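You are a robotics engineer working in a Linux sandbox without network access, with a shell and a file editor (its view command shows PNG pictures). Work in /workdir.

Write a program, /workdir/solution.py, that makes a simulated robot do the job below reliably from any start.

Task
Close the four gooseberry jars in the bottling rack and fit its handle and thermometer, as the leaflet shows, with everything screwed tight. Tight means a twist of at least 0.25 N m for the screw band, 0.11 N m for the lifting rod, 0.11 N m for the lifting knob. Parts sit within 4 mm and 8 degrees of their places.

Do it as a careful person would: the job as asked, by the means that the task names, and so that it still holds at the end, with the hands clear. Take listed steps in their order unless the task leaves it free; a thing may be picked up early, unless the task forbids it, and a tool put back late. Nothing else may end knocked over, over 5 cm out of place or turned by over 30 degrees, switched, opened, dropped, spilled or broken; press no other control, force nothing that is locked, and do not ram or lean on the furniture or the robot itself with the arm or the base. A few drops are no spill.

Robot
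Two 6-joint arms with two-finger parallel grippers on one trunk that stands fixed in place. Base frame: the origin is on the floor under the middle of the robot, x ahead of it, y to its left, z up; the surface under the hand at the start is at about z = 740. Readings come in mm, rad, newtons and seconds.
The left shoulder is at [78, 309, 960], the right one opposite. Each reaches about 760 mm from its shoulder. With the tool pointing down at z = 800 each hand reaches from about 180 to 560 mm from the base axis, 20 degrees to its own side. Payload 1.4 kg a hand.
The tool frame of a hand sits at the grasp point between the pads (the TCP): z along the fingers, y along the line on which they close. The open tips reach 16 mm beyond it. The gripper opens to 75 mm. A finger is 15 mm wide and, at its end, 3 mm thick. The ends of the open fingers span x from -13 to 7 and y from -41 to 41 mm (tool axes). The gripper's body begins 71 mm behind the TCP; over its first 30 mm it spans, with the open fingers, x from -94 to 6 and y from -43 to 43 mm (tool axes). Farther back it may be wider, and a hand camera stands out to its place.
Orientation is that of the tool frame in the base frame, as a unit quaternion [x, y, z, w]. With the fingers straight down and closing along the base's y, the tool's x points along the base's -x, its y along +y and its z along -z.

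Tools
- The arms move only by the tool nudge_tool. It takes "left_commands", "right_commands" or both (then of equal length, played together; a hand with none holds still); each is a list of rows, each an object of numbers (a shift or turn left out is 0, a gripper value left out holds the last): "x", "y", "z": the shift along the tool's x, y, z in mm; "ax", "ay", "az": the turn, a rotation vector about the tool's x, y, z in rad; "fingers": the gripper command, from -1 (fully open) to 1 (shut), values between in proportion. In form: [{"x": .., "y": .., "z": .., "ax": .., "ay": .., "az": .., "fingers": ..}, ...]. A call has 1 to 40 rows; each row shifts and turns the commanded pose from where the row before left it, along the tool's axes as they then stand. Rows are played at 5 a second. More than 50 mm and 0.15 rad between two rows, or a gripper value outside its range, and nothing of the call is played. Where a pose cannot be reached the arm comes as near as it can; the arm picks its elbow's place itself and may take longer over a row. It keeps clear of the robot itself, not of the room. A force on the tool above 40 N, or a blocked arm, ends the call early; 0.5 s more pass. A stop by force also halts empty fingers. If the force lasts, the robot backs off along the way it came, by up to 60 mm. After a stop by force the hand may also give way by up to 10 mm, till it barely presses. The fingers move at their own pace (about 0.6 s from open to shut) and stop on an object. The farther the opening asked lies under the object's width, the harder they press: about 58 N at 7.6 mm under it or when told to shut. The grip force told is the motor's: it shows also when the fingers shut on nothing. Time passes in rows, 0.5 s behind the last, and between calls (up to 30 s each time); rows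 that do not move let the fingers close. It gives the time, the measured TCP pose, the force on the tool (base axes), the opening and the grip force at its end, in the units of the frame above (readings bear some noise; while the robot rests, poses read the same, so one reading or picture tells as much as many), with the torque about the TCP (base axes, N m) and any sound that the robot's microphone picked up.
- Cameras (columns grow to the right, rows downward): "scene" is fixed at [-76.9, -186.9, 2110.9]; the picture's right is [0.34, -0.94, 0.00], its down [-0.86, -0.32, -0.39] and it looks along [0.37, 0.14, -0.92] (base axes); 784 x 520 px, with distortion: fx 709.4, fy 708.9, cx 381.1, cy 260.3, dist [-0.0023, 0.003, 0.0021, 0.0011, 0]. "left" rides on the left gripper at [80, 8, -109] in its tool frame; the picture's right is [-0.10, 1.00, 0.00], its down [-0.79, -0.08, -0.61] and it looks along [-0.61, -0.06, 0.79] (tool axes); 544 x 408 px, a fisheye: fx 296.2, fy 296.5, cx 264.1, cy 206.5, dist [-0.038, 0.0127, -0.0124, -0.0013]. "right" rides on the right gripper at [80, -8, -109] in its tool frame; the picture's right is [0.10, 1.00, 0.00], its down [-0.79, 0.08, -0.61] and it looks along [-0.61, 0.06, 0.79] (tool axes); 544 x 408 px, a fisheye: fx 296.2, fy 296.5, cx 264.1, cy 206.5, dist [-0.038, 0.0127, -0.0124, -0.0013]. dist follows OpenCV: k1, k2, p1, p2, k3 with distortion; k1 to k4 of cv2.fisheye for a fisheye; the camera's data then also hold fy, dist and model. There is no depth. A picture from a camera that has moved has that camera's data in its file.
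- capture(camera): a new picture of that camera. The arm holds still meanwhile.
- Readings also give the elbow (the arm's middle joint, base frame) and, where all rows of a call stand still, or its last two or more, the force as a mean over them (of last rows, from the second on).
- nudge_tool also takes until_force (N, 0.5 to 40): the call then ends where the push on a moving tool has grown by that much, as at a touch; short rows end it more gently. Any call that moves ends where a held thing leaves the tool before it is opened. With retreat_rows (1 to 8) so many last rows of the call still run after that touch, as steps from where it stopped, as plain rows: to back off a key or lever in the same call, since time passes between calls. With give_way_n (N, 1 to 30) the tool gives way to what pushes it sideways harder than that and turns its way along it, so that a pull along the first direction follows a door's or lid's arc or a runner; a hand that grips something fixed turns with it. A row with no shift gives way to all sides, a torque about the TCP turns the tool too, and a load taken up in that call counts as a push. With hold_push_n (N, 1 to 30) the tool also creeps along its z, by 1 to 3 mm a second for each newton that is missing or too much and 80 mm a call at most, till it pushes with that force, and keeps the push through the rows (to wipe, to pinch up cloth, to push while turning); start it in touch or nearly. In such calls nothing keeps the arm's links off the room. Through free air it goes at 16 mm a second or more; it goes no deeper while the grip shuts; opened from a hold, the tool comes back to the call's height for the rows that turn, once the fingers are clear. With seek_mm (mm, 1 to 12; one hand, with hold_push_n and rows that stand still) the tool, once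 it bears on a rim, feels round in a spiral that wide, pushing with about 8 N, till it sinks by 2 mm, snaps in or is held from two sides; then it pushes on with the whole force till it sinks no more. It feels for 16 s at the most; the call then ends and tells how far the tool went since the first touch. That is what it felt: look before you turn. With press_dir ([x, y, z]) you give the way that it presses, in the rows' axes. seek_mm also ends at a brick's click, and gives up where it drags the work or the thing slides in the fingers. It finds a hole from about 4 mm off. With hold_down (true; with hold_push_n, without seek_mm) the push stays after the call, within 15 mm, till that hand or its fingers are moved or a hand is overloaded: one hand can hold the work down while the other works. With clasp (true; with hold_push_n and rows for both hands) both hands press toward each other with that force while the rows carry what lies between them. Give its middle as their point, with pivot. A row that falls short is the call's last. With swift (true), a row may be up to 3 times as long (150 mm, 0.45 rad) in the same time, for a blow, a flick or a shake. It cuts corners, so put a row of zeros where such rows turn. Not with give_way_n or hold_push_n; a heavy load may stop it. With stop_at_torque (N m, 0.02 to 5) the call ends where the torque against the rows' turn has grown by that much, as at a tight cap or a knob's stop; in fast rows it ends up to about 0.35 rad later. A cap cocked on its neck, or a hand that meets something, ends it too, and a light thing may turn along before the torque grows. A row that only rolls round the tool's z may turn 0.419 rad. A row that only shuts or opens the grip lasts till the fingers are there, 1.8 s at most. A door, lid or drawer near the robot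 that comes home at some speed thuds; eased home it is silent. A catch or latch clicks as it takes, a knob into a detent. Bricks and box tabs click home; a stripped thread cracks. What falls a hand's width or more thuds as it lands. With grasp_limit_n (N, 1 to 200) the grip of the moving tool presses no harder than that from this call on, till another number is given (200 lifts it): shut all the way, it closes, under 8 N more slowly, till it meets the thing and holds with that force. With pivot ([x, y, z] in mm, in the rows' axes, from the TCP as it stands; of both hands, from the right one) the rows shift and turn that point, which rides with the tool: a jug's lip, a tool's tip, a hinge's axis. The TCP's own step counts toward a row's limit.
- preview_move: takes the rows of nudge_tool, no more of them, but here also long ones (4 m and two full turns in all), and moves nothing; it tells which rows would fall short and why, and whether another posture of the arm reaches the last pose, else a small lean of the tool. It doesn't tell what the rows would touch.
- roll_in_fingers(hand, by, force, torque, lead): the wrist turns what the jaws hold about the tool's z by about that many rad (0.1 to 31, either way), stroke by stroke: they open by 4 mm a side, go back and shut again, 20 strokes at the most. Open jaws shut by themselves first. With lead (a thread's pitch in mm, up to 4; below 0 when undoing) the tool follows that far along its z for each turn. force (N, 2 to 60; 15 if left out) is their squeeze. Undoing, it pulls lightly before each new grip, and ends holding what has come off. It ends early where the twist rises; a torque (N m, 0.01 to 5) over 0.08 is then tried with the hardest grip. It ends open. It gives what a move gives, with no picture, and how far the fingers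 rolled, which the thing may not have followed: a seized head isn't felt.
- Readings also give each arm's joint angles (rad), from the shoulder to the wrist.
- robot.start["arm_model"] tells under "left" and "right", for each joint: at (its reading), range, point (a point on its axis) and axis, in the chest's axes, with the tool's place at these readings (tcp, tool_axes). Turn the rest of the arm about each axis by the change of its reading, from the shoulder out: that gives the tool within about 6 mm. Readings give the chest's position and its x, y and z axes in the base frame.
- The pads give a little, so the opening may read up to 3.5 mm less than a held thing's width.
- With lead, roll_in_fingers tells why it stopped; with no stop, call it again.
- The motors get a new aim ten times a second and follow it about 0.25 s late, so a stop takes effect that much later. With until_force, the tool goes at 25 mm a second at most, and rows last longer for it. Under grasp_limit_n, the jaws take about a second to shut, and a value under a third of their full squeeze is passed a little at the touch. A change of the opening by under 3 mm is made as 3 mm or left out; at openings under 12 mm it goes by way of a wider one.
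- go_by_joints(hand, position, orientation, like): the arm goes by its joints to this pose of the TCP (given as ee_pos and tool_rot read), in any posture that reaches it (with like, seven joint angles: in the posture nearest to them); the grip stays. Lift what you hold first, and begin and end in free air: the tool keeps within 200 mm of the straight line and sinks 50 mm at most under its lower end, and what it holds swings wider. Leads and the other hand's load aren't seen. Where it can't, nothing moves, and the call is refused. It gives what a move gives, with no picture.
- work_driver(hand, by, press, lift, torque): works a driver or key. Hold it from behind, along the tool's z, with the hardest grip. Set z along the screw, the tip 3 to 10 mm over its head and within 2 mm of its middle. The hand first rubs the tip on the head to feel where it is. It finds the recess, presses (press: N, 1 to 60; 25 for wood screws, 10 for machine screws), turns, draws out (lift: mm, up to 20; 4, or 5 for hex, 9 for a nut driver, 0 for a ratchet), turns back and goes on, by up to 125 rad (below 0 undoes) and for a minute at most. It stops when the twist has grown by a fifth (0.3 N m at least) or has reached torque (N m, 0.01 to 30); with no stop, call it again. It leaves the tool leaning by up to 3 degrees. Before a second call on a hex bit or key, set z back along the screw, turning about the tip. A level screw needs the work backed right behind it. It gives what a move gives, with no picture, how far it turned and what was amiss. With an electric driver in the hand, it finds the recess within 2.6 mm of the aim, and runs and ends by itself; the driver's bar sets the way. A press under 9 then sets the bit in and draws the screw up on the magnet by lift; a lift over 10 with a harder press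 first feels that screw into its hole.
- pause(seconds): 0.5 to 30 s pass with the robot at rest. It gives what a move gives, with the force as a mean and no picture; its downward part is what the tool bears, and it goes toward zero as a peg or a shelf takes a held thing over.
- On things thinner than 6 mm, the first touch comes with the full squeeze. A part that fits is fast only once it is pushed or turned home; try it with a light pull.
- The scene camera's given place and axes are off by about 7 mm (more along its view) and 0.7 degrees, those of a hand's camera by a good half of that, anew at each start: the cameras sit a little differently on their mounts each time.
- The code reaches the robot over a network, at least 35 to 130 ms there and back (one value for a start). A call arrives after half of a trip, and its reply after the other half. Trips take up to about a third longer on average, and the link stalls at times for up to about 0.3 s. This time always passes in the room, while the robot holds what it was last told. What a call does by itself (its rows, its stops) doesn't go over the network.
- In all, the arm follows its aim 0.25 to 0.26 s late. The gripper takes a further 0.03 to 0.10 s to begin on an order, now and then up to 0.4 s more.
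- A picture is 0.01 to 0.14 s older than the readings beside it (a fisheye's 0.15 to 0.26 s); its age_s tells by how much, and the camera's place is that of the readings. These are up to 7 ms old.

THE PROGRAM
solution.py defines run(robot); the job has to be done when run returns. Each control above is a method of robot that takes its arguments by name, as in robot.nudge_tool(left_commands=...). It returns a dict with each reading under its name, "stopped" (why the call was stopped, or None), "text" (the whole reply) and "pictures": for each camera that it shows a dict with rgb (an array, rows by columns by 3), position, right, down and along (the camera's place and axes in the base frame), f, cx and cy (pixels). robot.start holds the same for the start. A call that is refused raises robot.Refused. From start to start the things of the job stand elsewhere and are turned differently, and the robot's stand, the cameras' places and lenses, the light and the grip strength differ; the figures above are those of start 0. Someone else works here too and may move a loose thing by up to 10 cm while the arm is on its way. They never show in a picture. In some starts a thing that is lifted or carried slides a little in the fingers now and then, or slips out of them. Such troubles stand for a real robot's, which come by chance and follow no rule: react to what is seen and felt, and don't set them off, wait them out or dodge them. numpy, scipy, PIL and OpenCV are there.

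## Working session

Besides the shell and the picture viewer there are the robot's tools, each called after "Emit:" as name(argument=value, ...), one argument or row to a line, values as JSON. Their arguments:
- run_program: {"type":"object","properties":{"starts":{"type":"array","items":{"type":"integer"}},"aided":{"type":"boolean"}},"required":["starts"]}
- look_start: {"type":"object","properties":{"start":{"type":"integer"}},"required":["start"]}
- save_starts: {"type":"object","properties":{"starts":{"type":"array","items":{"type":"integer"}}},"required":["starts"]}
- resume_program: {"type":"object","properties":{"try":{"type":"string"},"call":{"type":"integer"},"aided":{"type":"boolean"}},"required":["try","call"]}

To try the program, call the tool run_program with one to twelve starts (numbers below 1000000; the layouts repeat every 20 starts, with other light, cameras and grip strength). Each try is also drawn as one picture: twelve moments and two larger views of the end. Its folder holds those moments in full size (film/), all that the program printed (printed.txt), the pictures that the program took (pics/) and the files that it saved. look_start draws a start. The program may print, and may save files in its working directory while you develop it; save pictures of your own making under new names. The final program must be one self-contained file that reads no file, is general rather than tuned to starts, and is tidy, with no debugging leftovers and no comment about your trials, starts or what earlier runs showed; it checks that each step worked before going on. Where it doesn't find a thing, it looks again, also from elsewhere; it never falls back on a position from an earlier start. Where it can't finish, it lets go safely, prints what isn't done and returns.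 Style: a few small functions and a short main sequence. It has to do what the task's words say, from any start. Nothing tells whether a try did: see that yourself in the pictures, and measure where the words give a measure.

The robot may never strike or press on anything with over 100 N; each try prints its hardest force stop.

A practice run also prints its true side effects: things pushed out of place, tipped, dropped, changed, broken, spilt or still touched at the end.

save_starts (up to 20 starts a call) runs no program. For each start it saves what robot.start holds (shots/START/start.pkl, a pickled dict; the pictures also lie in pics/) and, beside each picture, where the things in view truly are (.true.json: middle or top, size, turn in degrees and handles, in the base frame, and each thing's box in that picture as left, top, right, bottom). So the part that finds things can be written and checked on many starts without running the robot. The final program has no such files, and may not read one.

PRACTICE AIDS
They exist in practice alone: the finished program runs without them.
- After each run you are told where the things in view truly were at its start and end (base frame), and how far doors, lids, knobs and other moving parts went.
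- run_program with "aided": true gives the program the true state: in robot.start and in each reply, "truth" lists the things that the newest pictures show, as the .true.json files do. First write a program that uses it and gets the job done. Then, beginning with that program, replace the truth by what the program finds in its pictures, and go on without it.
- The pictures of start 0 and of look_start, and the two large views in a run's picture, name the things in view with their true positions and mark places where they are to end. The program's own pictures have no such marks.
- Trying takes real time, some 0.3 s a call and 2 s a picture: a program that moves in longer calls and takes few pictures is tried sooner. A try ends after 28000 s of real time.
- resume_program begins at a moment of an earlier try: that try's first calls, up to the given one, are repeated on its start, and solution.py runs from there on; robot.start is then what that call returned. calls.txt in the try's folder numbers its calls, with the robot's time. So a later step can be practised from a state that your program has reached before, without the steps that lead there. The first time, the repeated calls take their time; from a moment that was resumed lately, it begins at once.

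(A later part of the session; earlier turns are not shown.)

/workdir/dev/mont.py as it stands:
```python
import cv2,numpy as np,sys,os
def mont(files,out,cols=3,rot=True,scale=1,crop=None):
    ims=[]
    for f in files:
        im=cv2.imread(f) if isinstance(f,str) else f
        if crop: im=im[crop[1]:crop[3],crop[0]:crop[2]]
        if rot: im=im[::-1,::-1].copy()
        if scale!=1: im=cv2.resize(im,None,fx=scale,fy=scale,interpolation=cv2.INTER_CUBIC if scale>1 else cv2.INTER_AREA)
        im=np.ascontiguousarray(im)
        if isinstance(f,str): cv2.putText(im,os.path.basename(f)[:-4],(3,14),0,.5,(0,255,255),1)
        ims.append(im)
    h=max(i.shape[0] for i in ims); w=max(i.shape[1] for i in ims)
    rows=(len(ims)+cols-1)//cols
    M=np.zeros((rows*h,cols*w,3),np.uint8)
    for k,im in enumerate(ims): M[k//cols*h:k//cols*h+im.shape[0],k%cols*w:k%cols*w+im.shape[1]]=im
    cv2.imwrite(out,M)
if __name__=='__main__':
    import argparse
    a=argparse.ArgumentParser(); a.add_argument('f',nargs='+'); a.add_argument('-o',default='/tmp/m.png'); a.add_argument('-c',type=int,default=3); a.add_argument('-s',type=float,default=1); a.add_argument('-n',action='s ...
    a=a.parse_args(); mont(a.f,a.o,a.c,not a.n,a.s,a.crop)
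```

```bash
cd /workdir; cat src/c_view.py src/c_hand.py src/d_rack.py src/e_parts.py
```

```text
# ---------------------------------------------------------------- pictures

BRIGHT = np.array([1, 1, 1.0]) / 3
WARM = np.array([1, 0, -1.0]) / 2


def camera_pose(picture):
    return frame(picture["position"], squared(np.transpose([picture[k] for k in ("right", "down", "along")])))


class View:
    """A picture with its lens, its camera's pose and the pixels that the hand leaves free."""

    def __init__(self, picture, pose):
        self.pose, self.dist, self.fisheye = pose, picture["dist"], picture["model"] == "fisheye"
        self.focal = np.array([picture["f"], picture["fy"]])
        self.centre = np.array([picture["cx"], picture["cy"]])
        self.rgb = cv2.GaussianBlur(np.float32(picture["rgb"]), (0, 0), 0.6)
        self.free = np.ones(self.rgb.shape[:2], np.uint8)
        if self.fisheye:
            rows, columns = np.indices(self.free.shape)
            self.free[np.hypot(columns - self.centre[0], rows - self.centre[1]) > 0.98 * self.focal[0]] = 0

    @property
    def eye(self):
        return self.pose[:3, 3]

    def bend(self, radius):
        """The lens's factor on an angle (fisheye) or on its tangent."""
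        k, square = self.dist, radius * radius
        return 1 + square * (k[0] + square * (k[1] + (square * (k[2] + square * k[3]) if self.fisheye else 0)))

    def pixels(self, points):
        local = (np.asarray(points, float) - self.eye) @ self.pose[:3, :3]
        off = np.hypot(local[..., 0], local[..., 1]) + 1e-9
        angle = np.minimum(np.arctan2(off, local[..., 2]), 1.3)
        radius = angle if self.fisheye else np.tan(angle)
        return local[..., :2] * (radius * self.bend(radius) / off)[..., None] * self.focal + self.centre

    def rays(self, pixels):
        flat = (np.asarray(pixels, float) - self.centre) / self.focal
        radius = seen = np.linalg.norm(flat, axis=-1, keepdims=True)
        for _ in range(8):
            radius = np.minimum(seen / self.bend(radius), 1.3)
        angle = radius if self.fisheye else np.arctan(radius)
        return np.concatenate([unit(flat) * np.sin(angle), np.cos(angle)], -1) @ self.pose[:3, :3].T

    def ground(self, pixels, height):
        rays = self.rays(pixels)
        return self.eye + rays * (height - self.eye[2]) / rays[..., 2:]

    def shows(self, pixels):
        return sample(self.free, pixels, cv2.INTER_NEAREST) > 0

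    def colours(self, pixels):
        return sample(self.rgb, pixels)


def sample(image, pixels, method=cv2.INTER_LINEAR):
    pixels = np.float32(pixels)
    flat = pixels.reshape(-1, 2)
    grid = np.resize(flat, (len(flat) // 1024 + 1, 1024, 2))
    values = cv2.remap(image, grid, None, method).reshape(-1, *image.shape[2:])
    return values[:len(flat)].reshape(pixels.shape[:-1] + image.shape[2:])


class Edges:
    """Points on a thing's visible edges, in its own frame.

    Each has the edge's direction, a direction that leads across it, and the change of colour that way
    (zeros where any change will do)."""

    def __init__(self, points, along, across, change):
        self.points = np.reshape(points, (-1, 3)).astype(float)
        self.along, self.across, self.change = (np.broadcast_to(a, self.points.shape) for a in (along, across, change))

    def fields(self):
        return self.points, self.along, self.across, self.change

    def __getitem__(self, chosen):
        return Edges(*(a[chosen] for a in self.fields()))

    def __add__(self, other):
        return Edges(*(np.vstack(pair) for pair in zip(self.fields(), other.fields())))

    def drawn(self, view, pose):
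        """Pixels and unit normals in a view."""
        pixels, along, across = view.pixels(carry(pose, [self.points, self.points + 0.3 * self.along,
                                                         self.points + 0.3 * self.across]))
        normals = unit((along - pixels)[:, ::-1] * [1, -1])
        return pixels, normals * np.where(((across - pixels) * normals).sum(1) < 0, -1, 1)[:, None]


def steps_across(view, pixels, normals, change, reach):
    """For each edge point, the size of the colour step at half-pixel offsets along its normal."""
    offsets = np.arange(-reach - 1, reach + 1.01, 0.5)
    line = pixels[:, None] + offsets[:, None] * normals[:, None]
    sideways = (normals[:, ::-1] * [1, -1])[:, None]
    profile = sum(view.colours(line + k * sideways) for k in (-1, 0, 1)) / 3
    steps = profile[:, 2:] - profile[:, :-2]
    sizes = np.where(change.any(1)[:, None], (steps * change[:, None]).sum(2), np.linalg.norm(steps, axis=2) / 1.7)
    return offsets[1:-1], sizes * view.shows(line[:, 1:-1])


def find_edges(view, pose, edges, reach):
    """The edges that the view can show, where it has them, their normals and their strength."""
    pixels, normals = edges.drawn(view, pose)
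    shown = view.shows(pixels)
    edges, pixels, normals = edges[shown], pixels[shown], normals[shown]
    offsets, sizes = steps_across(view, pixels, normals, edges.change, reach)
    left, middle, right = sizes[:, :-2], sizes[:, 1:-1], sizes[:, 2:]
    peaks = middle * ((middle >= left) & (middle >= right))
    best = np.argmax(np.sqrt(np.maximum(peaks, 0)) * np.exp(-0.5 * (offsets[1:-1] / reach) ** 2), 1)
    a, b, c, strength = (v[np.arange(len(best)), best] for v in (left, middle, right, peaks))
    offset = offsets[best + 1] + 0.5 * np.clip(0.5 * (a - c) / np.minimum(a - 2 * b + c, -1e-6), -1, 1)
    return edges, pixels + offset[:, None] * normals, normals, np.clip((strength - 1.5) / 4, 0, 1)


class Fit:
    """A pose fitted to edges, with the share of them that it meets and its information matrix."""

    def __init__(self, pose, share, count, information):
        self.pose, self.share, self.count, self.information = pose, share, count, information


def fit_pose(views, pose, outline, spread, reaches=(6, 4, 3, 2, 2)):
    """Move a pose till the outline lies on the views' edges; spread is its prior (mm and degrees, base axes)."""
    prior, stiffness = pose, 1 / (np.r_[spread[:3], np.radians(spread[3:])] + 1e-6) ** 2
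    probes = np.diag([0.1, 0.1, 0.1, 0.002, 0.002, 0.002])
    for reach in reaches:
        found = [(v, *find_edges(v, pose, outline(carry(inverse(pose), v.eye)), reach)) for v in views]
        trust = np.concatenate([f[4] for f in found])

        def misses(at):
            return np.concatenate([((v.pixels(carry(at, e.points)) - px) * n).sum(1) for v, e, px, n, _ in found])

        miss = misses(pose)
        slope = np.array([(misses(nudged(pose, p)) - miss) / p.sum() for p in probes])
        for _ in range(3):
            weights = trust / (1 + (miss / (0.25 * reach + 0.1)) ** 2) ** 2
            information = (slope * weights) @ slope.T
            step = np.linalg.solve(information + np.diag(stiffness), stiffness * gap(pose, prior) - slope @ (weights * miss))
            pose = nudged(pose, step)
            miss = misses(pose)
    met = trust * (np.abs(miss) < 0.8)
    return Fit(pose, met.sum() / max(len(met), 1), met.sum(), information)


# ---------------------------------------------------------------- the hand's shape

# Slices of a finger: z, the x of its slanted edge, its thickness. Its straight edge is at x = 6.
FINGER = np.array([[16, -4, 2.5], [8, -13, 4], [0, -21, 6], [-10, -30, 8.5], [-20, -39, 12.5], [-30, -52, 16.5],
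                   [-40, -68, 20], [-52, -92, 23], [-66, -94, 24]])


def finger_slices(width, side):
    """Corners of each slice of one finger, in the tool's frame."""
    return np.array([[[x, side * (width / 2 + y), z] for x in (6, back) for y in (0, thick)] for z, back, thick in FINGER])


def block(xs, ys, zs):
    return np.array(list(itertools.product(xs, ys, zs)), float)


def hand_shape(width):
    """Points over the fingers, the gripper's body, the camera and the wrist, in the tool's frame."""
    fingers = np.concatenate([finger_slices(width, side) for side in (-1, 1)])
    between = [fingers[:, :2] + share * (fingers[:, 2:] - fingers[:, :2]) for share in (0, 0.33, 0.67, 1)]
    return np.vstack([np.reshape(between, (-1, 3)), block(range(-94, 7, 20), range(-50, 51, 20), [-64]),
                      block([62, 80, 100], [-26, -9, 9, 26], [-92, -125]), block([25, 45], [-10, 10], [-112]),
                      block([-85, -44, -3], [-40, 0, 40], [-120, -160, -200, -240])])


def hand_points(poses, width):
    return hand_shape(width) @ np.swapaxes(poses[..., :3, :3], -1, -2) + poses[..., None, :3, 3]


def hide(view, points, margin):
    """Take the hull of some points out of the view's free pixels."""
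    hull = cv2.convexHull(np.int32(np.round(view.pixels(points))))
    cv2.fillConvexPoly(view.free, hull, 0)
    cv2.polylines(view.free, [hull], True, 0, 2 * margin)


def hide_hand(view, width):
    for side in (-1, 1):
        slices = carry(view.tool, finger_slices(width, side))
        for index in range(len(slices) - 1):
            hide(view, slices[index:index + 2].reshape(-1, 3), 3 + index // 2)
    for y in range(-50, 50, 20):
        hide(view, carry(view.tool, block([-94, 6], [y, y + 20], [-63, -80, -100, -130])), 6)


# ---------------------------------------------------------------- the rack

POCKETS = np.array([[47, -47, 0], [47, 47, 0], [-47, -47, 0], [-47, 47, 0.0]])
SLEEVE = np.array([75.0, 0, 0])


def circle(centre, radius, change, count=32):
    out = compass(count)
    return Edges(centre + radius * out, np.cross(UP, out), out, change)


def hexagon(centre, apothem, change, count=6):
    out = np.repeat(compass(6, 30), count, 0)
    along = np.cross(UP, out)
    spots = np.tile(np.linspace(-0.42, 0.42, count), 6)[:, None] * apothem
    return Edges(centre + apothem * out + spots * along, along, out, change)


def facing(edges, eye):
    return (unit(eye - edges.points) * edges.across).sum(1)


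def rack_outline(eye, filled=()):
    """The pockets' rims and the plate's sides, less what the pockets, the sleeve and jars in them hide."""
    out = np.repeat(compass(4), 20, 0)
    along = np.cross(UP, out)
    plate = Edges(out * [89.3, 87.3, 0] + np.tile(np.linspace(-62, 62, 20), 4)[:, None] * along + 4.6 * UP, along, out, WARM)
    edges = plate[facing(plate, eye) < 0]
    for index, pocket in enumerate(POCKETS):
        outer, inner = hexagon(pocket + 26 * UP, 30, -BRIGHT), hexagon(pocket + 26 * UP, 26.8, BRIGHT)
        edges += outer[facing(outer, eye) > 0.15]
        if index not in filled:
            edges += inner[facing(inner, eye) < -0.15]
    sight = unit(eye - edges.points)
    heights = np.arange(7, 100, 3.0)
    passing = edges.points[:, None] + sight[:, None] * ((heights - edges.points[:, 2:]) / sight[:, 2:])[..., None]
    blocked = (np.linalg.norm((passing - SLEEVE)[..., :2], axis=2) < 12) & (heights < 52)
    for index, pocket in enumerate(POCKETS):
        inside = ((passing - pocket) @ compass(6, 30).T).max(2)
        blocked |= (inside < 32) & (heights < 26) | (inside < 28) & (index in filled)
    return edges[~(blocked & (heights > edges.points[:, 2:] + 1.5)).any(1)]


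def blueness(rgb):
    return (rgb[..., 2] - rgb[..., 0]) / (rgb[..., 2] + rgb[..., 0] + 20)


def table_grid(step, height, near=(450, 0), half=(300, 650)):
    x, y = np.meshgrid(*(np.arange(c - h, c + h + 1e-6, step) for c, h in zip(near[:2], half)), indexing="ij")
    return np.stack([x, y, np.full(x.shape, float(height))], -1)


def disc_mean(image, radius):
    kernel = np.float32(np.hypot(*np.ogrid[-int(radius):int(radius) + 1, -int(radius):int(radius) + 1]) <= radius)
    return cv2.filter2D(np.float32(image), -1, kernel / kernel.sum())


def rack_guess(view, near=(450, 0), half=(300, 500)):
    """The place on the table that is bluest against its surroundings."""
    grid = table_grid(4, TABLE + 12, near, half)
    pixels = view.pixels(grid)
    blue = blueness(view.colours(pixels))
    blue = np.minimum(np.where(view.shows(pixels), blue, np.median(blue)), 0.2)
    inner = disc_mean(blue, 22)
    score = inner - (disc_mean(blue, 34) * 34 ** 2 - disc_mean(blue, 27) * 27 ** 2) / (34 ** 2 - 27 ** 2)
    score += disc_mean(blue > 0.1, 22) / 4
    return frame([*grid.reshape(-1, 3)[score.argmax(), :2], TABLE])


def edge_score(view, pose, edges, shifts, reach):
    """How well the edges are met when their picture is shifted by each of some pixel offsets."""
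    pixels, normals = edges.drawn(view, pose)
    moved = pixels + shifts[:, None]
    steps = ((view.colours(moved + reach * normals) - view.colours(moved - reach * normals)) * edges.change).sum(2)
    return (np.tanh(steps / 15) * view.shows(moved)).mean(1)


def spot_rack(view, guess, doubt, yaws=(0,), scales=(1,)):
    """The rack's pose as one view has it; the guess may be off by doubt pixels."""
    loose = [30, 30, 30, 6, 6, 6]
    shifts = table_grid(2, 0, (0, 0), (doubt, doubt))[..., :2].reshape(-1, 2)
    trials = []
    for yaw in yaws:
        for scale in scales:
            pose = frame(view.eye + scale * (guess[:3, 3] - view.eye), spin(yaw) @ guess[:3, :3])
            scores = edge_score(view, pose, rack_outline(carry(inverse(pose), view.eye)), shifts, 1.5)
            ray = view.rays(view.pixels(pose[:3, 3]) + shifts[scores.argmax()])
            swing = turn(np.cross(unit(pose[:3, 3] - view.eye), ray))
            trials.append((scores.max(), frame(view.eye + swing @ (pose[:3, 3] - view.eye), swing @ pose[:3, :3])))
    trials.sort(key=lambda trial: -trial[0])
    fits = [fit_pose([view], pose, rack_outline, loose, (6, 5, 4, 3, 2, 2)) for _, pose in trials[:3]]
    return max(fits, key=lambda fit: fit.count)


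# ---------------------------------------------------------------- calibration

class Sighting:
    """The rack's pose in a hand camera's frame, with the joint angles at the time."""

    def __init__(self, view, fit):
        self.angles, self.local = view.angles, inverse(view.pose) @ fit.pose
        noise = np.linalg.inv(fit.information * 4 + 1e-6 * np.eye(6)) + np.diag(np.r_[[0.3] * 3, np.radians([0.07] * 3)] ** 2)
        self.whiten = np.linalg.cholesky(np.linalg.inv(noise)).T


def calibrate(sightings, rack):
    """Set the chains' errors so that all sightings (a list for each chain) show one level rack; returns its pose."""
    def unpack(x):
        return frame([x[0], x[1], TABLE], spin(x[2])), ERROR_MEAN + ERROR_SPREAD * x[3:].reshape(len(sightings), -1)

    def misses(x):
        rack, errors = unpack(x)
        result = [x[3:]]
        for (chain, seen), error in zip(sightings.items(), errors):
            racks = chain.true_tool(np.array([s.angles for s in seen]), error) @ chain.true_mount(error) @ [s.local for s in seen]
            steps = np.c_[racks[:, :3, 3] - rack[:3, 3], Rotation.from_matrix(racks[:, :3, :3] @ rack[:3, :3].T).as_rotvec()]
            steps = apply(np.array([s.whiten for s in seen]), steps)
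            result.append((steps / (1 + (steps ** 2).sum(1, keepdims=True) / 15) ** 0.3).ravel())
        return np.concatenate(result)

    guess = np.r_[rack[:2, 3], heading(rack), np.ravel([(chain.errors - ERROR_MEAN) / ERROR_SPREAD for chain in sightings])]
    rack, errors = unpack(least_squares(misses, guess, ftol=1e-4, max_nfev=20).x)
    for chain, error in zip(sightings, errors):
        chain.errors = error
    return rack


def aimed(arm, target, axes, distance, above=-16.0):
    """The tool pose with these axes whose camera sees a point at that distance, so many degrees off its middle."""
    mount = arm.chain.true_mount()
    sight = mount[:3, :3] @ [0, np.sin(np.radians(above)), np.cos(np.radians(above))]
    return frame(target - apply(axes, mount[:3, 3] + distance * sight), axes)


def bearing(arm, place):
    return np.degrees(np.arctan2(*(place[:2] - arm.chain.points[0, :2])[::-1]))


def rack_stations(arm, rack, floor):
    """Reachable poses over the floor height that see the rack from many sides, the most unlike ones first."""
    poses = []
    for tip, roll, sway, distance in itertools.product(range(-30, 41, 10), range(-100, 101, 20), (-20, 0, 20), range(220, 421, 40)):
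        axes = spin(bearing(arm, rack[:3, 3])) @ turn(np.radians([sway, -tip, 0])) @ pointing(roll)
        poses.append(aimed(arm, rack[:3, 3] + 15 * UP, axes, distance, -20))
    poses = np.array(poses)
    angles, room = arm.chain.readings_for(poses)
    sight = rack[:3, 3] - (poses @ arm.chain.mount)[:, :3, 3]
    good = (room > 0.15) & (hand_points(poses, OPEN)[..., 2].min(1) > floor) & (unit(sight)[:, 2] < -0.7) & (poses[:, 0, 3] < 560)
    poses, angles, cost = poses[good], angles[good], np.linalg.norm(sight[good], axis=1) / 150
    chosen = [np.argmin(cost + np.abs(angles[:, 5]) + np.abs(angles[:, 4] - np.pi / 2))]
    while len(chosen) < min(12, len(poses)):
        apart = np.linalg.norm((angles[:, None] - angles[chosen]) * [2, 1.5, 1.5, 1.5, 1.5, 0.7], axis=2).min(1)
        chosen.append(np.argmax(apart - 0.5 * cost))
    return poses[chosen]


def learn_arm(arm, rack, sightings, count=8):
    """Look at the rack from many postures and work out the arm's errors."""
    seen = []
    for pose in rack_stations(arm, rack, TABLE + 185):
        if arm.chain.readings_for(pose)[1] < 0.03 or not arm.swing(pose, rest=2):
            continue
        view = arm.look()
        fit = spot_rack(view, rack, 16) if seen else spot_rack(view, rack, 46, (-8, -4, 0, 4, 8), (0.94, 1, 1.06))
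        if fit.share > 0.6 and fit.count > 60:
            seen.append(Sighting(view, fit))
            sightings[arm.chain] = seen
            rack = calibrate(sightings, rack)
        if len(seen) == count:
            break
    if len(seen) < 4:
        raise Trouble(f"the {arm.side} camera does not find the rack")
    return rack


# ---------------------------------------------------------------- the parts' shapes

ANY = np.zeros(3)
RED = np.array([1, -1, 0.0]) / 1.4


class Kind:
    """A part as a stack of cylinders (radius, bottom, top), with its tint against wood and other marked edges."""

    def __init__(self, name, stack, tint=ANY, marks=None):
        self.name, self.stack, self.tint, self.marks = name, np.array(stack, float), tint, marks

    def crosses(self, points, rays):
        """Whether rays from points run into the stack."""
        radius, bottom, top = self.stack.T[:, :, None]
        square, half = (rays[:, :2] ** 2).sum(1) + 1e-9, (points * rays)[:, :2].sum(1)
        root = half ** 2 - square * ((points[:, :2] ** 2).sum(1) - (radius - 0.1) ** 2)
        side = (-half + np.sqrt(np.maximum(root, 0)) * [[[-1]], [[1]]]) / square
        ends = (np.array([bottom + 0.1, top - 0.1]) - points[:, 2]) / (rays[:, 2] + 1e-9)
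        return (np.minimum(side[1], ends.max(0)) > np.maximum(np.maximum(side[0], ends.min(0)), 0) + 1e-6).any(0)

    def outline(self, eye):
        """The edges that show from an eye (in the part's frame)."""
        rows = []
        for radius, bottom, top in self.stack:
            out = compass(int(radius * 1.6) + 8)
            rows += [np.hstack([radius * out + z * UP, np.cross(UP, out), out + up * UP]) for z, up in ((bottom, -1), (top, 1))]
            graze = np.arccos(min(radius / (np.hypot(*eye[:2]) + 1e-9), 1))
            for angle in np.arctan2(eye[1], eye[0]) + np.array([-graze, graze]):
                out = np.array([np.cos(angle), np.sin(angle), 0])
                rows += [np.r_[radius * out + z * UP, UP, out] for z in np.arange(bottom + 2, top - 1, 4 / np.sin(graze + 0.01))]
        points, along, across = np.split(np.vstack(rows), 3, 1)
        sight = unit(eye - points)
        edges = Edges(points, along, across, -self.tint * ~self.crosses(points, -sight)[:, None])[~self.crosses(points, sight)]
        return edges + self.marks(eye) if self.marks else edges


def opening(radius, height, change, side=1):
    """Marks for a hole in a part's top (side 1) or bottom (side -1)."""
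    edges = circle(height * UP, radius, change, int(radius * 1.6) + 8)
    return lambda eye: edges[:None if side * (eye[2] - height) > 15 else 0]


def glass(eye):
    """Marks for the jar's six sides."""
    edges = hexagon(0 * UP, 26, ANY) + hexagon(47.5 * UP, 26, ANY)
    edges = edges[facing(edges, eye) > 0]
    out = np.repeat(compass(6), 8, 0)
    corners = Edges(30 * out + np.tile(np.linspace(4, 44, 8), 6)[:, None] * UP, UP, np.cross(UP, out), ANY)
    return edges + corners[(unit(eye * [1, 1, 0]) * out).sum(1) > -0.45]


JAR = Kind("jar", [(21.5, 4, 45.5), (12.5, 45.5, 58.5)], ANY, glass)
RING = Kind("ring", [(21.9, 0, 3.5)], RED, opening(16.7, 3.5, RED))
LID = Kind("lid", [(21.3, 5, 9), (11.8, 9, 21.5)], -RED)
BAND = Kind("band", [(25.5, 0, 19.5)], ANY, opening(14.7, 20.5, BRIGHT))
THERMOMETER = Kind("thermometer", [(6.5, 0, 123), (8.5, 123, 143)])
ROD = Kind("rod", [(8, 0, 14), (6, 14, 87), (10, 87, 109), (3.8, 109, 121)])
KNOB = Kind("knob", [(10.5, 0, 15), (18.2, 15, 26)])
```

```bash
cd /workdir; cat dev/lib.py dev/exp.py dev/tap.py dev/hand.py solution.py
```

```text
import os
os.environ.setdefault('OMP_NUM_THREADS','1');os.environ.setdefault('OPENBLAS_NUM_THREADS','1')
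import glob,pickle,sys,json,time
for _f in sorted(glob.glob('/workdir/src/[a-y]_*.py')): exec(compile(open(_f).read(),_f,'exec'))
cv2.setNumThreads(1)
np.set_printoptions(precision=2,suppress=True,linewidth=200)
from mont import mont
from tap import Tap,readlog
def load(run): return pickle.load(open(f'/workdir/runs/{run}/log.pkl','rb'))
_look=Arm.look
def _look2(self):
    v=_look(self)
    if isinstance(self.robot,Tap):
        v.n=self.robot.n
        self.robot.put(dict(kind='view',side=self.side,pose=v.pose,tool=v.tool,angles=v.angles,width=float(self.width),errors=self.chain.errors,mount=self.chain.true_mount(),tag=getattr(self.robot,'tag','') if 'tag' in self.robot.__dict__ else ''))
    return v
Arm.look=_look2
def picfiles(run):
    return [f for f in sorted(glob.glob(f'/workdir/runs/{run}/pics/*.png'),key=lambda f:int(os.path.basename(f).split('_')[0])) if not os.path.basename(f).startswith('000')]
def views(run,L=None,only=None):
    L=L or readlog(run);out=[];files=picfiles(run);k=-1
    ncap=sum(d['kind']=='capture' for d in L);files=files[len(files)-ncap:]
    for i,d in enumerate(L):
        if d['kind']=='capture': k+=1;c=d
        if d['kind']=='view' and (only is None or only(d)):
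            p=dict(c['reply']['pictures'][d['side']]);assert d['side'] in files[k],(files[k],d['side'])
            p['rgb']=cv2.imread(files[k])[...,::-1]
            v=View(p,d['pose']);v.__dict__.update({k:d[k] for k in('tool','angles','width','errors','tag','n','side','mount')});v.file=files[k];v.raw=p['rgb'];v.truth=c['reply'].get('truth');hide_hand(v,v.width);out.append(v)
    return out
def resumed(robot,run,upto=10**9):
    L=readlog(run);now=robot.start;print('resume keys',[k for k in now if not k.startswith(('left','right'))])
    robot=Tap(robot);robot.start=L[0]['reply'];A={h:Arm(robot,h) for h in('left','right')}
    robot.f.seek(0);robot.f.truncate();robot.put(L[0])
    for d in L:
        if d['n']>upto: break
        if d['kind']=='view': A[d['side']].chain.errors=d['errors']
    r=robot.pause(seconds=.5)
    for a in A.values(): a.note(r);a.aim=a.read
    return robot,A,L
class Zoom:
    """upright pinhole crop of a view about a 3D point; half = half width in mm at the point"""
    def __init__(s,v,point,half=45,size=560,gamma=1,up=UP):
        point=np.asarray(point,float);z=unit(point-v.eye);x=np.cross(z,up)
        if np.linalg.norm(x)<.15: x=-v.pose[:3,0]-z*(z@-v.pose[:3,0])
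        x=unit(x);y=np.cross(z,x);s.R=np.c_[x,y,z];s.eye=v.eye;s.f=size/2/half*np.linalg.norm(point-v.eye);s.c=size/2;s.v=v
        g=np.stack(np.meshgrid(np.arange(size),np.arange(size)),-1)
        px=v.pixels(s.eye+s.rays(g)*100)
        im=cv2.remap(np.ascontiguousarray(v.raw),np.float32(px),None,cv2.INTER_CUBIC)
        if gamma!=1: im=np.uint8(255*(im/255.)**gamma)
        s.im=np.ascontiguousarray(im[...,::-1])
    def rays(s,g):
        g=np.asarray(g,float);return unit(np.concatenate([(g-s.c)/s.f,np.ones(g.shape[:-1]+(1,))],-1))@s.R.T
    def px(s,P):
        l=(np.asarray(P,float)-s.eye)@s.R;return l[...,:2]/l[...,2:]*s.f+s.c
    def dots(s,P,col=(0,0,255),r=1):
        for p in s.px(np.reshape(P,(-1,3))):
            if np.abs(p).max()<5000: cv2.circle(s.im,tuple(np.round(p*16).astype(int).tolist()),int(r*16),col,-1,cv2.LINE_AA,4)
        return s
    def ring(s,pose,r,z,col=(0,0,255),n=36): return s.dots(carry(pose,compass(n)*r+z*UP),col)
    def text(s,t): cv2.putText(s.im,str(t),(3,14),0,.5,(0,0,255),1);return s
def show(zs,cols=3,out='/tmp/m.png'): mont([z.im if hasattr(z,'im') else z for z in zs],out,cols,False)
def tri(eyes,rays):
    A=sum(np.eye(3)-np.outer(r,r) for r in rays);b=sum((np.eye(3)-np.outer(r,r))@e for e,r in zip(eyes,rays));P=np.linalg.solve(A,b)
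    return P,[np.linalg.norm(np.cross(P-e,r)) for e,r in zip(eyes,rays)]
def drawn(v,kind,T,half=40,size=400,gamma=1,centre=None,reach=2):
    z=Zoom(v,carry(T,[0,0,kind.stack[:,1:].mean() if centre is None else centre]),half,size,gamma)
    e=kind.outline(carry(inverse(T),v.eye));e,px,n,w=find_edges(v,T,e,reach);p0=v.pixels(carry(T,e.points));ok=(w>.3)&(np.abs(((px-p0)*n).sum(1))<.8)
    z.dots(carry(T,e.points[ok]),(255,0,0),1.3).dots(carry(T,e.points[~ok]),(0,0,255),1.3);return z
from lib import *
park={'left':frame([230,480,970],pointing(20)),'right':frame([230,-480,970],pointing(-20))}
def say(a,t,goal=None):
    r=a.reply;m=gap(goal,a.pose) if goal is not None else np.r_[a.pose[:3,3],0,0,0]
    extra=' | '.join(l for l in r['text'].split('\n') if l and not l.startswith(('left_','right_','chest','clock','stopped')) and 'joints allow' not in l)
    print(f"{a.robot.n:3d} {t:10s} p{m[:3].round(1)} r{np.degrees(m[3:]).round(1)} F{a.force.round(1)} T{a.torque[2]:.2f} w{a.width} g{a.squeeze} {r['stopped'] or ''} {extra[:300]}",flush=True)
def at(point,yaw,pitch,local=(0,0,8)):
    R=pointing(yaw,pitch);return frame(np.array(point,float)-R@np.array(local,float),R)
def up(T,h): return shifted(T,[0,0,h])
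def hop(a,T,z):
    if a.pose[2,3]<z-5: a.glide(up(a.pose,z-a.pose[2,3]))
    a.swing(up(T,max(0,z-T[2,3])));a.glide(T,rest=1)
def truth(robot,name,near=None):
    for t in robot.truth or []:
        if name in t['name'] and (near is None or np.hypot(*(np.array(t['centre'][:2])-near[:2]))<45): print('   truth',t['name'],t['centre'],t['yaw'],t['tilt'],t['foot_top_z'])
def refit(a,rack,held=None,filled=()):
    v=a.look()
    if held is not None: hide(v,carry(a.pose,held),3)
    f=fit_pose([v],rack,lambda e:rack_outline(e,filled),[4,4,4,.3,.3,2]);print('rack',gap(rack,f.pose)[:3],np.degrees(gap(rack,f.pose)[3:]),f.share,f.count);return f.pose
def cyl(T,pose,r,z0,z1): return carry(inverse(T)@pose,np.vstack([compass(12)*r+z*UP for z in(z0,z1)]))
def locate(a,kind,T,G,heights=(70,25),spread=(5,5,5,1,1,1)):
    V=[]
    for i,h in enumerate(heights):
        P=up(G,h)
        if i==0: P=shifted(P,-P[:3,0]*[1,1,0]*30);hop(a,P,930)
        else: a.glide(P,rest=2)
        V.append(a.look())
    f=fit_pose(V,T,kind.outline,spread,(10,6,4,3,2,2));print('located',kind.name,f.pose[:3,3],round(f.share,2));return f.pose
def exhibit(a,b):
    s=1 if a.side=='left' else -1
    P=frame([340,s*90,1000],pointing(0,20));hop(a,P,940);a.look()
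    tgt=carry(a.pose,[0,0,12])
    for pitch,dz in((52,0),(80,0)):
        T=aimed(b,tgt,pointing(s*55,pitch),190,-22)
        if b.chain.readings_for(T)[1]>.02: b.swing(T,rest=2);b.look()
        else: print('no exhibit',pitch)
    b.swing(park[b.side])
def stepdown(a,P,hs,tag=''):
    for h in hs: a.follow([up(P,h)],rest=2);say(a,f'{tag}h{h}',P)
def pick(a,kind,T,hz,yaw,pitch,local,opening,force,heights=(70,25)):
    a.grip(opening);T=locate(a,kind,T,at(carry(T,hz*UP),yaw,pitch,local),heights);G=at(carry(T,hz*UP),yaw,pitch,local)
    a.settle(up(G,heights[-1]-5));a.glide(G,step=8,rest=1);a.settle(G);say(a,'settled',G);a.look()
    a.grip(0,grasp_limit_n=force);say(a,'grip',G);a.look();held=inverse(a.pose)@T
    a.glide(up(G,40),step=8,rest=2);say(a,'lift',G);v=a.look()
    f=fit_pose([v],a.pose@held,kind.outline,[3,3,3,5,5,5]);h2=inverse(a.pose)@f.pose;print('held',held[:3,3],h2[:3,3],np.degrees(gap(held,h2)[3:]),f.share)
    return held
def putat(a,held,rack,local,yaw,clear,hull,filled):
    def goal():
        P=frame(carry(rack,local))@inverse(held);c=carry(rack,local);R=spin(yaw-heading(P)+180);return frame(c+R@(P[:3,3]-c),R@P[:3,:3])
    hop(a,up(goal(),clear+15),900);a.settle(up(goal(),clear+15));rack=refit(a,rack,hull,filled);P=goal();a.settle(up(P,clear),.3);say(a,'hover',P);a.look();return P
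# development-only recorder: wraps the robot and logs every call without the pixels
import pickle,time
class Tap:
    def __init__(s,robot):
        s._r=robot;s.start=robot.start;s.Refused=robot.Refused;s.f=open('log.pkl','wb');s.n=0;s.truth=robot.start.get('truth');s.clock=robot.start.get('clock',0)
        s.put(dict(kind='start',reply=s.strip(robot.start)))
    def strip(s,r):
        r=dict(r)
        if r.get('pictures'): r['pictures']={c:{k:v for k,v in p.items() if k!='rgb'} for c,p in r['pictures'].items()}
        return r
    def put(s,d): d['n']=s.n;pickle.dump(d,s.f);s.f.flush()
    def __getattr__(s,name):
        def call(**kw):
            r=getattr(s._r,name)(**kw);s.n+=1
            if r.get('truth'): s.truth=r['truth']
            s.clock=r.get('clock',s.clock)
            s.put(dict(kind=name,args=kw,reply=s.strip(r)));return r
        return call
def readlog(run):
    f=open(f'/workdir/runs/{run}/log.pkl','rb');L=[]
    while True:
        try: L.append(pickle.load(f))
        except Exception: return L
import sys;sys.path.insert(0,'/workdir/dev')
from lib import *
V=views(sys.argv[1]);half=float(sys.argv[2]);a,b=(int(sys.argv[3]),int(sys.argv[4])) if len(sys.argv)>3 else (0,12)
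show([Zoom(v,carry(v.tool,[0,0,15]),half,350,.8,up=-v.tool[:3,0]).text(f'{v.n} {v.width}') for v in V[a:b]],4)
import sys;sys.path.insert(0,'/workdir/dev')
from exp import *
def run(robot):
    robot,A,log=resumed(robot,'006_start18');L=A['left'];robot.tag='ring'
    rack=[d for d in log if d['kind']=='rack'][0]['pose']
    G=at([411.3,136.4,761.4],-25,10,(-3,0,6));hop(L,up(G,20),930)
    L.grip(54,grasp_limit_n=200)
    L.settle(up(G,20));L.glide(G,step=8,rest=1);L.settle(G);say(L,'settled',G)
    L.grip(39.5,grasp_limit_n=9);say(L,'grip',G)
    d=np.array([-38,38,0.]);P=[up(G,26),shifted(G,d*.5+[0,0,26]),shifted(G,d+[0,0,22]),shifted(G,d+[0,0,4]),shifted(G,d+[0,0,2])]
    L.follow(P,width=42.8);say(L,'hop',G);L.look();L.grip(56,grasp_limit_n=200);L.glide(shifted(G,d+[0,0,40]),rest=1);v=L.look();truth(robot,'ring',G[:3,3]+d/2)
    best=max((fit_pose([v],frame(np.array([411.3,136.4,747.5])+d+[x,y,0]),RING.outline,[8,8,2,3,3,3],(10,6,4,3,2,2)) for x in(-6,0,6) for y in(-6,0,6)),key=lambda f:f.count)
    print(best.pose,best.share);T=frame(best.pose[:3,3])
    def pinch(T): return at(carry(T,spin(-25)@[0,19.3,0]),-25,10,(3,0,16))
    L.grip(22);T=locate(L,RING,T,pinch(T));G=pinch(T)
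    L.settle(up(G,12));stepdown(L,G,(6,2,0,-2,-4,-6));L.look()
    L.grip(0,grasp_limit_n=10);say(L,'pinch',G);L.look();held=inverse(L.pose)@T;print('held',held.tolist())
    L.glide(up(G,40),step=8,rest=2);say(L,'lift',G);L.look();L.note(robot.pause(seconds=10));say(L,'wait',G);v=L.look()
    f=fit_pose([v],L.pose@held,RING.outline,[3,3,3,10,10,10]);h2=inverse(L.pose)@f.pose;print('held',held[:3,3],h2[:3,3],np.degrees(gap(held,h2)[3:]),f.share);print(h2.tolist())
```

View /workdir/start0/pics/000_scene.png

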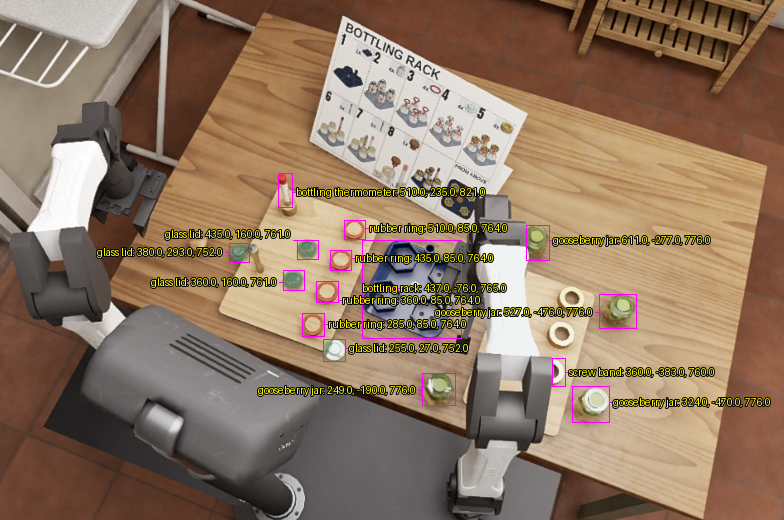

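```bash
cd /workdir; ls pics start0 start0/pics shots | head -60; cat dev/fric.py; ls runs/016_start18 runs/016_start18/pics | head -40; tail -5 runs/016_start18/calls.txt; nproc; free -g
```

```text
pics:

shots:
0
1
10
11
12
13
14
15
16
17
18
19
2
3
4
5
6
7
8
9

start0:
pics

start0/pics:
000_left.json
000_left.png
000_right.json
000_right.png
000_scene.json
000_scene.png
import sys;sys.path.insert(0,'/workdir/dev')
from lib import *
def track(run,side):
    L=readlog(run);ch=Chain(dict(L[0]['reply'],pictures={side:L[0]['reply']['pictures'][side]}),side)
    rd=lambda r:frame(r[side+'_ee_pos'],Rotation.from_quat(r[side+'_tool_rot']).as_matrix())
    aim=None;out=[];prev=None
    for d in L:
        r=d.get('reply',{})
        if side+'_ee_pos' not in r: continue
        if aim is None or d['kind']=='pause' and not out: aim=rd(r);prev=ch.solve(aim)[0];continue
        rows=d['args'].get(side+'_commands')
        if not rows: continue
        qs=[ch.solve(aim)[0]]
        for row in rows:
            s=[row.get(k,0) for k in ROW_KEYS];aim=aim@frame(s[:3],turn(s[3:]));qs.append(ch.solve(aim)[0])
        q=ch.solve(rd(r))[0]
        if r['stopped'] or 'out of reach' in r['text']: aim=rd(r)
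        else: out.append((d['n'],np.array(qs),q,prev,r[side+'_contact_force'],np.array(r[side+'_joint angles'])[JOINTS]))
        prev=q
    return out
if __name__=='__main__':
    np.set_printoptions(precision=1,suppress=True,linewidth=200,formatter={'float':lambda x:f'{x:6.1f}'})
    for n,qs,q,prev,F,qa in track(sys.argv[1],sys.argv[2])[int(sys.argv[3]):int(sys.argv[4])]:
        print(f'{n:3d} {len(qs)-1:2d}','cmd',(qs[-1]-qs[0])*1e3,'mov',(q-prev)*1e3,'err',(qs[-1]-q)*1e3)
runs/016_start18:
calls.txt
film
film.png
log.pkl
pics
printed.txt
solution.py

runs/016_start18/pics:
147_left.json
147_left.png
150_left.json
150_left.png
155_left.json
155_left.png
157_left.json
157_left.png
170_left.json
170_left.png
173_left.json
173_left.png
175_left.json
175_left.png
177_left.json
177_left.png
144 251.5 s capture
145 253.6 s nudge_tool
146 253.7 s capture
147 264.4 s pause
148 264.5 s capture
2
               total        used        free      shared  buff/cache   available
Mem:               3           0           3           0           0           3
Swap:              0           0           0
```

```bash
cd /workdir/dev; python fric.py 008_start18 right 0 60; python fric.py 016_start18 left 0 60
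```

```text
  2 12 cmd [ 288.2  385.2 -537.3  336.7 -304.8 -900.3] mov [ 287.7  372.0 -530.4  329.7 -299.8 -901.4] err [   0.5   13.1   -6.9    7.0   -4.9    1.1]
  3  3 cmd [  -0.0   46.1  117.7 -163.5    0.0   -0.0] mov [   1.6   47.0  109.5 -152.5    0.2   -0.4] err [  -1.1   12.3    1.2   -4.0   -5.2    1.5]
  4  2 cmd [   1.8    9.0    5.0   -8.3   -2.5    1.7] mov [   2.2   11.3    4.6   -7.8   -1.3    2.7] err [  -1.5   10.0    1.5   -4.5   -6.4    0.5]
  6  7 cmd [  -0.0  100.4   96.6 -196.4   -0.0   -0.0] mov [   1.2   92.2  104.0 -200.2   -1.7    3.4] err [  -2.7   18.2   -5.8   -0.6   -4.6   -2.9]
  7  2 cmd [  -1.7    4.8   -3.3    2.3   -1.1   -3.0] mov [  -3.3    9.2   -2.6    3.5   -0.6   -7.8] err [  -1.1   13.8   -6.5   -1.8   -5.0    1.9]
  8  2 cmd [  -1.5   -1.2   -5.6    4.6   -1.0    1.5] mov [   0.7    0.7   -7.2    4.5    2.1    1.1] err [  -3.3   11.8   -4.9   -1.8   -8.1    2.4]
  9  2 cmd [  -1.4   -2.3    1.7   -0.5   -1.6    1.4] mov [  -1.6    0.1   -1.2    1.2   -4.1    0.7] err [  -3.1    9.4   -2.0   -3.5   -5.7    3.1]
 10  2 cmd [  -1.7   -2.4    2.7   -1.5   -0.3    0.7] mov [  -2.5    0.1    5.6   -7.7   -4.2    1.7] err [  -2.2    6.9   -4.9    2.8   -1.8    2.1]
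 11  2 cmd [  -0.6   -2.9   -1.0    3.9    2.2   -0.3] mov [  -1.2   -0.2    0.8   -0.5   -0.2   -1.2] err [  -1.6    4.2   -6.7    7.2    0.6    2.9]
 12  2 cmd [   0.0    0.0    0.0    0.0    0.0    0.0] mov [  -0.3    1.3   -3.1    6.0   -2.1   -2.2] err [  -1.2    3.0   -3.6    1.2    2.7    5.1]
 13  4 cmd [  -0.0  -84.8  -78.7  163.0    0.0    0.0] mov [   2.4  -79.7  -71.2  168.8    0.8    0.0] err [  -3.6   -2.2  -11.1   -4.5    1.9    5.1]
 15  1 cmd [  -1.5  -20.7  -34.4   77.8   -5.3   -2.6] mov [   0.9  -14.3  -33.0   71.4   -1.1    0.9] err [  -6.0   -8.6  -12.6    2.0   -2.4    1.6]
 16  6 cmd [ 313.1   97.7 -168.9   52.8  139.0  797.5] mov [ 306.8   82.8 -146.2   32.3  134.6  791.0] err [   0.3    6.3  -35.3   22.5    2.0    8.1]
 17  3 cmd [  -0.0   47.7   78.0 -125.4    0.0   -0.0] mov [   0.7   58.0   46.1 -101.2    1.2    4.8] err [  -0.5   -4.0   -3.4   -1.7    0.8    3.3]
 18  2 cmd [   1.7   -0.7   -7.1    2.7    1.2    2.7] mov [   0.3   -0.8    1.0   -3.0   -0.9   -1.8] err [   1.0   -3.9  -11.4    3.9    2.9    7.9]
 19  2 cmd [   1.5   -1.0   -7.2    4.3    1.2    3.3] mov [  -0.1    1.5   -9.5    7.9   -0.0   -0.1] err [   2.5   -6.4   -9.1    0.3    4.1   11.3]
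 20  2 cmd [   1.5   -2.2    1.3   -2.6    1.2    3.4] mov [   1.1   -0.3   -2.8    0.9    0.0    9.0] err [   3.0   -8.3   -5.0   -3.1    5.3    5.6]
 22  2 cmd [   1.7   14.5   28.7  -41.5    1.8   -3.7] mov [   3.6    0.5   39.1  -45.8    1.3   -2.8] err [   1.0    5.7  -15.4    1.2    5.8    4.8]
 23  2 cmd [  -2.2    3.1  -14.7   14.4    0.8   -2.3] mov [  -1.3    6.1   -9.3    8.6    1.3   -1.2] err [   0.2    2.8  -20.8    7.0    5.4    3.6]
 24  2 cmd [  -2.0   -0.8   -9.6   10.0    0.2   -1.4] mov [  -1.1    0.2   -9.4    7.5    1.0    0.7] err [  -0.7    1.8  -20.9    9.5    4.6    1.5]
 25  2 cmd [  -1.9   -1.7   -0.0    2.4   -0.4   -1.3] mov [   0.5    0.6   -0.7    2.6    0.5   -3.4] err [  -3.1   -0.6  -20.3    9.3    3.7    3.6]
 26  2 cmd [  -1.7   -1.5   -0.8    1.5   -0.7    0.5] mov [  -2.5   -0.0   -3.3    4.9   -1.2   -0.4] err [  -2.3   -2.0  -17.8    5.8    4.2    4.5]
 28  3 cmd [   0.0    6.0    6.7  -12.6   -0.0    0.0] mov [   0.5    0.1    1.9   -6.5    0.3    0.2] err [  -2.7    3.9  -13.1   -0.3    3.9    4.3]
 29  3 cmd [   0.0    6.2    6.4  -12.5   -0.0    0.0] mov [  -0.1    5.7    6.8  -14.2    1.0   -0.2] err [  -2.7    4.4  -13.5    1.3    2.9    4.5]
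 30  3 cmd [   0.0    6.3    6.1  -12.4   -0.0    0.0] mov [  -1.7    8.2    2.8   -6.7   -0.5   -1.5] err [  -0.9    2.5  -10.1   -4.4    3.4    6.0]
 31  3 cmd [   0.0    9.8    8.7  -18.5   -0.0    0.0] mov [   0.5    6.6   13.0  -21.3    1.1    0.4] err [  -1.5    5.7  -14.4   -1.5    2.4    5.6]
 32  3 cmd [   0.0   10.2    8.1  -18.2   -0.0    0.0] mov [  -0.4   16.6    2.4  -15.5   -2.0   -0.1] err [  -1.0   -0.7   -8.7   -4.2    4.4    5.7]
 33  3 cmd [   0.0    7.0    5.1  -12.0   -0.0    0.0] mov [   0.2    2.5    6.1  -10.3    1.0    0.0] err [  -1.2    3.8   -9.7   -6.0    3.4    5.7]
 34  3 cmd [   0.0    3.6    2.4   -6.0   -0.0    0.0] mov [   0.0    0.2    0.1   -0.3    0.0    0.0] err [  -1.2    7.2   -7.4  -11.6    3.4    5.7]
 35  3 cmd [   0.0    3.6    2.4   -6.0   -0.0    0.0] mov [   0.0    0.2    0.1   -0.3    0.0    0.0] err [  -1.2   10.6   -5.2  -17.3    3.4    5.7]
 37  2 cmd [   0.0    0.0    0.0    0.0    0.0    0.0] mov [  -0.5   -1.1    8.7  -23.7    0.3    2.7] err [  -0.8   11.8  -13.8    6.4    3.1    3.0]
 38  5 cmd [  -0.0 -104.5 -132.7  236.6    0.0   -0.0] mov [   0.3  -91.9 -131.8  233.1    3.9    0.5] err [  -1.1   -0.8  -14.7    9.9   -0.8    2.5]
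 40 16 cmd [-1278.6 -595.7  408.3  355.7  -80.4 -885.9] mov [-1277.5 -586.1  385.4  359.7  -81.5 -889.9] err [  -2.2  -10.4    8.1    5.9    0.2    6.5]
  2 13 cmd [1198.6  376.0 -327.1 -223.8    2.7  420.7] mov [1197.9  379.3 -343.7 -203.7    1.1  423.2] err [   0.7   -3.3   16.6  -20.2    1.7   -2.4]
  3  6 cmd [  -0.0  181.0  327.7 -507.7   -0.0   -0.0] mov [  -4.7  174.0  334.2 -515.1   -3.1   -2.6] err [   5.4    3.7   10.1  -12.8    4.8    0.1]
  4  2 cmd [   0.0    0.0    0.0    0.0    0.0    0.0] mov [   0.7    1.6    1.0    1.8    0.9   -1.3] err [   4.7    2.1    9.1  -14.6    3.9    1.4]
  5  2 cmd [   2.2    3.1    6.9  -11.5    2.5    0.9] mov [   2.1    1.5    4.6  -12.1    1.8    1.4] err [   4.9    3.7   11.4  -14.0    4.5    0.9]
  6  2 cmd [   2.3    0.5    4.9   -3.7    1.8    0.6] mov [   0.9    0.2    8.8   -7.0   -0.5   -1.0] err [   6.3    4.0    7.6  -10.7    6.8    2.5]
  7  2 cmd [   2.3    0.7   -3.6    3.5    1.8    0.7] mov [   4.5    1.9   -0.8    1.0    8.6    3.7] err [   4.1    2.8    4.8   -8.2    0.1   -0.4]
  8  2 cmd [   0.2   -0.7   -4.1    4.0   -3.0   -1.0] mov [   1.1    0.4    0.2   -0.6    0.2    1.1] err [   3.1    1.6    0.5   -3.6   -3.2   -2.6]
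  9  2 cmd [  -0.9   -1.0   -4.2    4.1   -3.2   -2.0] mov [   0.5    0.4   -3.7    4.2   -4.6   -2.9] err [   1.7    0.2   -0.0   -3.8   -1.8   -1.7]
 10  4 cmd [   0.0   44.1   20.1  -64.0    0.0    0.0] mov [  -5.0   42.4   15.2  -62.1   -1.5   -0.9] err [   6.7    2.0    4.9   -5.7   -0.3   -0.7]
 11  2 cmd [  -1.6   -0.8    5.6   -3.4   -0.7   -0.6] mov [   2.5    2.1    4.2   -6.2    0.3    0.5] err [   2.5   -0.9    6.3   -2.9   -1.2   -1.9]
 12  2 cmd [  -1.7   -2.7    1.9    2.2   -0.7   -0.7] mov [   0.0   -1.6    5.3    0.6    1.0   -0.0] err [   0.8   -2.0    2.9   -1.3   -2.9   -2.5]
 13  2 cmd [  -1.7   -0.9   -4.6    4.3   -0.7   -0.7] mov [  -2.0    0.8   -0.5    1.5   -0.9   -1.9] err [   1.2   -3.8   -1.2    1.5   -2.7   -1.3]
 14  2 cmd [  -1.7   -0.6   -5.2    3.7   -0.6    0.2] mov [  -0.4   -0.4   -7.8    6.2    0.4   -0.5] err [  -0.1   -4.0    1.4   -1.1   -3.7   -0.7]
 15  2 cmd [   0.0    0.0    0.0    0.0    0.0    0.0] mov [  -0.2    0.1   -1.8    1.6   -0.2   -2.1] err [   0.1   -4.2    3.1   -2.7   -3.5    1.5]
 16  5 cmd [ -53.3 -150.3  253.5 -101.3   -9.3  -52.5] mov [ -53.5 -151.8  244.3  -93.2   -8.0  -50.7] err [   0.3   -2.7   12.4  -10.8   -4.9   -0.2]
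 18  2 cmd [   0.0    0.0    0.0    0.0    0.0    0.0] mov [  -3.1   -0.4    0.6   -1.0   -4.3   -0.7] err [   3.4   -2.3   11.8   -9.7   -0.5    0.5]
 19  3 cmd [   0.0  -92.7  -47.2  139.4   -0.0    0.0] mov [   1.9  -83.2  -42.3  135.9    0.3    0.4] err [   1.5  -11.8    6.8   -6.2   -0.8    0.1]
 21  2 cmd [   0.0    0.0    0.0    0.0    0.0    0.0] mov [  -0.3   -3.3    0.6   -1.3    0.7   -0.4] err [   1.8   -8.5    6.2   -4.9   -1.5    0.5]
 22  5 cmd [  -1.5 -163.5 -308.6  477.3   -1.5   -2.7] mov [   4.0 -159.1 -313.6  480.6   -1.0    2.1] err [  -3.6  -12.9   11.3   -8.2   -2.0   -4.4]
 23  3 cmd [ -42.4  135.9 -175.2   34.1   -3.3  -38.4] mov [ -41.7  128.2 -171.3   31.1   -2.8  -33.6] err [  -4.4   -5.2    7.3   -5.2   -2.5   -9.2]
 24  5 cmd [  -0.0  101.6  254.0 -355.1   -0.0   -0.0] mov [   2.5   94.6  254.3 -350.9    0.8    2.4] err [  -6.9    1.8    7.0   -9.4   -3.3  -11.6]
 26  4 cmd [  -8.0   -2.9  217.5 -213.1   -1.4   -7.9] mov [  -7.8    4.0  216.7 -220.4    0.5   -7.8] err [  -7.1   -5.1    7.9   -2.0   -5.2  -11.7]
 28  2 cmd [ -11.5   61.2   34.6  -95.2   -3.8  -13.6] mov [ -10.1   59.3   31.6  -87.4   -4.3   -7.8] err [  -8.5   -3.2   10.8   -9.9   -4.7  -17.5]
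 29  2 cmd [  -1.0  -27.9   -7.2   33.7   -1.3   -3.9] mov [  -3.8  -16.5    0.8   17.8   -1.9  -13.5] err [  -5.7  -14.7    2.9    6.1   -4.1   -7.9]
 30  2 cmd [   2.6  -12.6   -9.5   19.5    0.2    5.5] mov [   1.2  -10.0   -7.1   25.2    1.1    1.2] err [  -4.3  -17.3    0.5    0.4   -5.0   -3.6]
 31  2 cmd [   2.6   -1.5   -6.8    0.5    0.3    5.2] mov [  -0.9   -5.8   -5.1    0.5   -2.6    1.3] err [  -0.8  -13.0   -1.2    0.4   -2.1    0.3]
 32  2 cmd [   2.4    1.2    1.5   -4.3    1.1    4.2] mov [   0.5    0.8   -5.6    2.7    0.7    4.3] err [   1.1  -12.7    5.8   -6.6   -1.8    0.2]
 33  3 cmd [  -0.0   15.1    6.2  -21.3   -0.0   -0.0] mov [   1.1    1.6    3.9  -19.5    2.1    0.4] err [   0.1    0.9    8.1   -8.4   -3.9   -0.2]
 34  3 cmd [  -0.0   10.3    3.9  -14.1   -0.0   -0.0] mov [   0.6    6.9    4.3  -13.4   -1.8   -1.2] err [  -0.5    4.3    7.7   -9.2   -2.1    1.0]
 35  3 cmd [  -0.0    5.2    1.8   -7.0   -0.0   -0.0] mov [  -1.0    7.0    0.8   -5.9   -0.3    1.0] err [   0.5    2.5    8.8  -10.3   -1.8   -0.0]
 36  3 cmd [  -0.0    5.3    1.8   -7.0   -0.0   -0.0] mov [  -0.2    4.6    7.3  -11.8   -0.0   -0.2] err [   0.7    3.2    3.3   -5.5   -1.8    0.2]
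 37  3 cmd [  -0.0    5.3    1.7   -7.0   -0.0   -0.0] mov [   1.3    1.8   -0.4   -1.4    0.3    1.3] err [  -0.6    6.7    5.4  -11.1   -2.0   -1.1]
 38  3 cmd [  -0.0    5.3    1.7   -7.0   -0.0   -0.0] mov [  -0.9    6.8    0.7   -9.5    0.1   -0.9] err [   0.3    5.2    6.3   -8.6   -2.1   -0.2]
 40  2 cmd [   0.0    0.0    0.0    0.0    0.0    0.0] mov [   1.6    1.5    2.7   -2.1    2.2    3.4] err [  -1.4    3.7    3.6   -6.5   -4.4   -3.6]
 42  7 cmd [   0.0 -111.9  -53.3  164.6    0.0    0.0] mov [  -3.7  -98.2  -50.8  160.7   -4.1   -0.9] err [   2.4  -10.0    1.1   -2.6   -0.2   -2.7]
```

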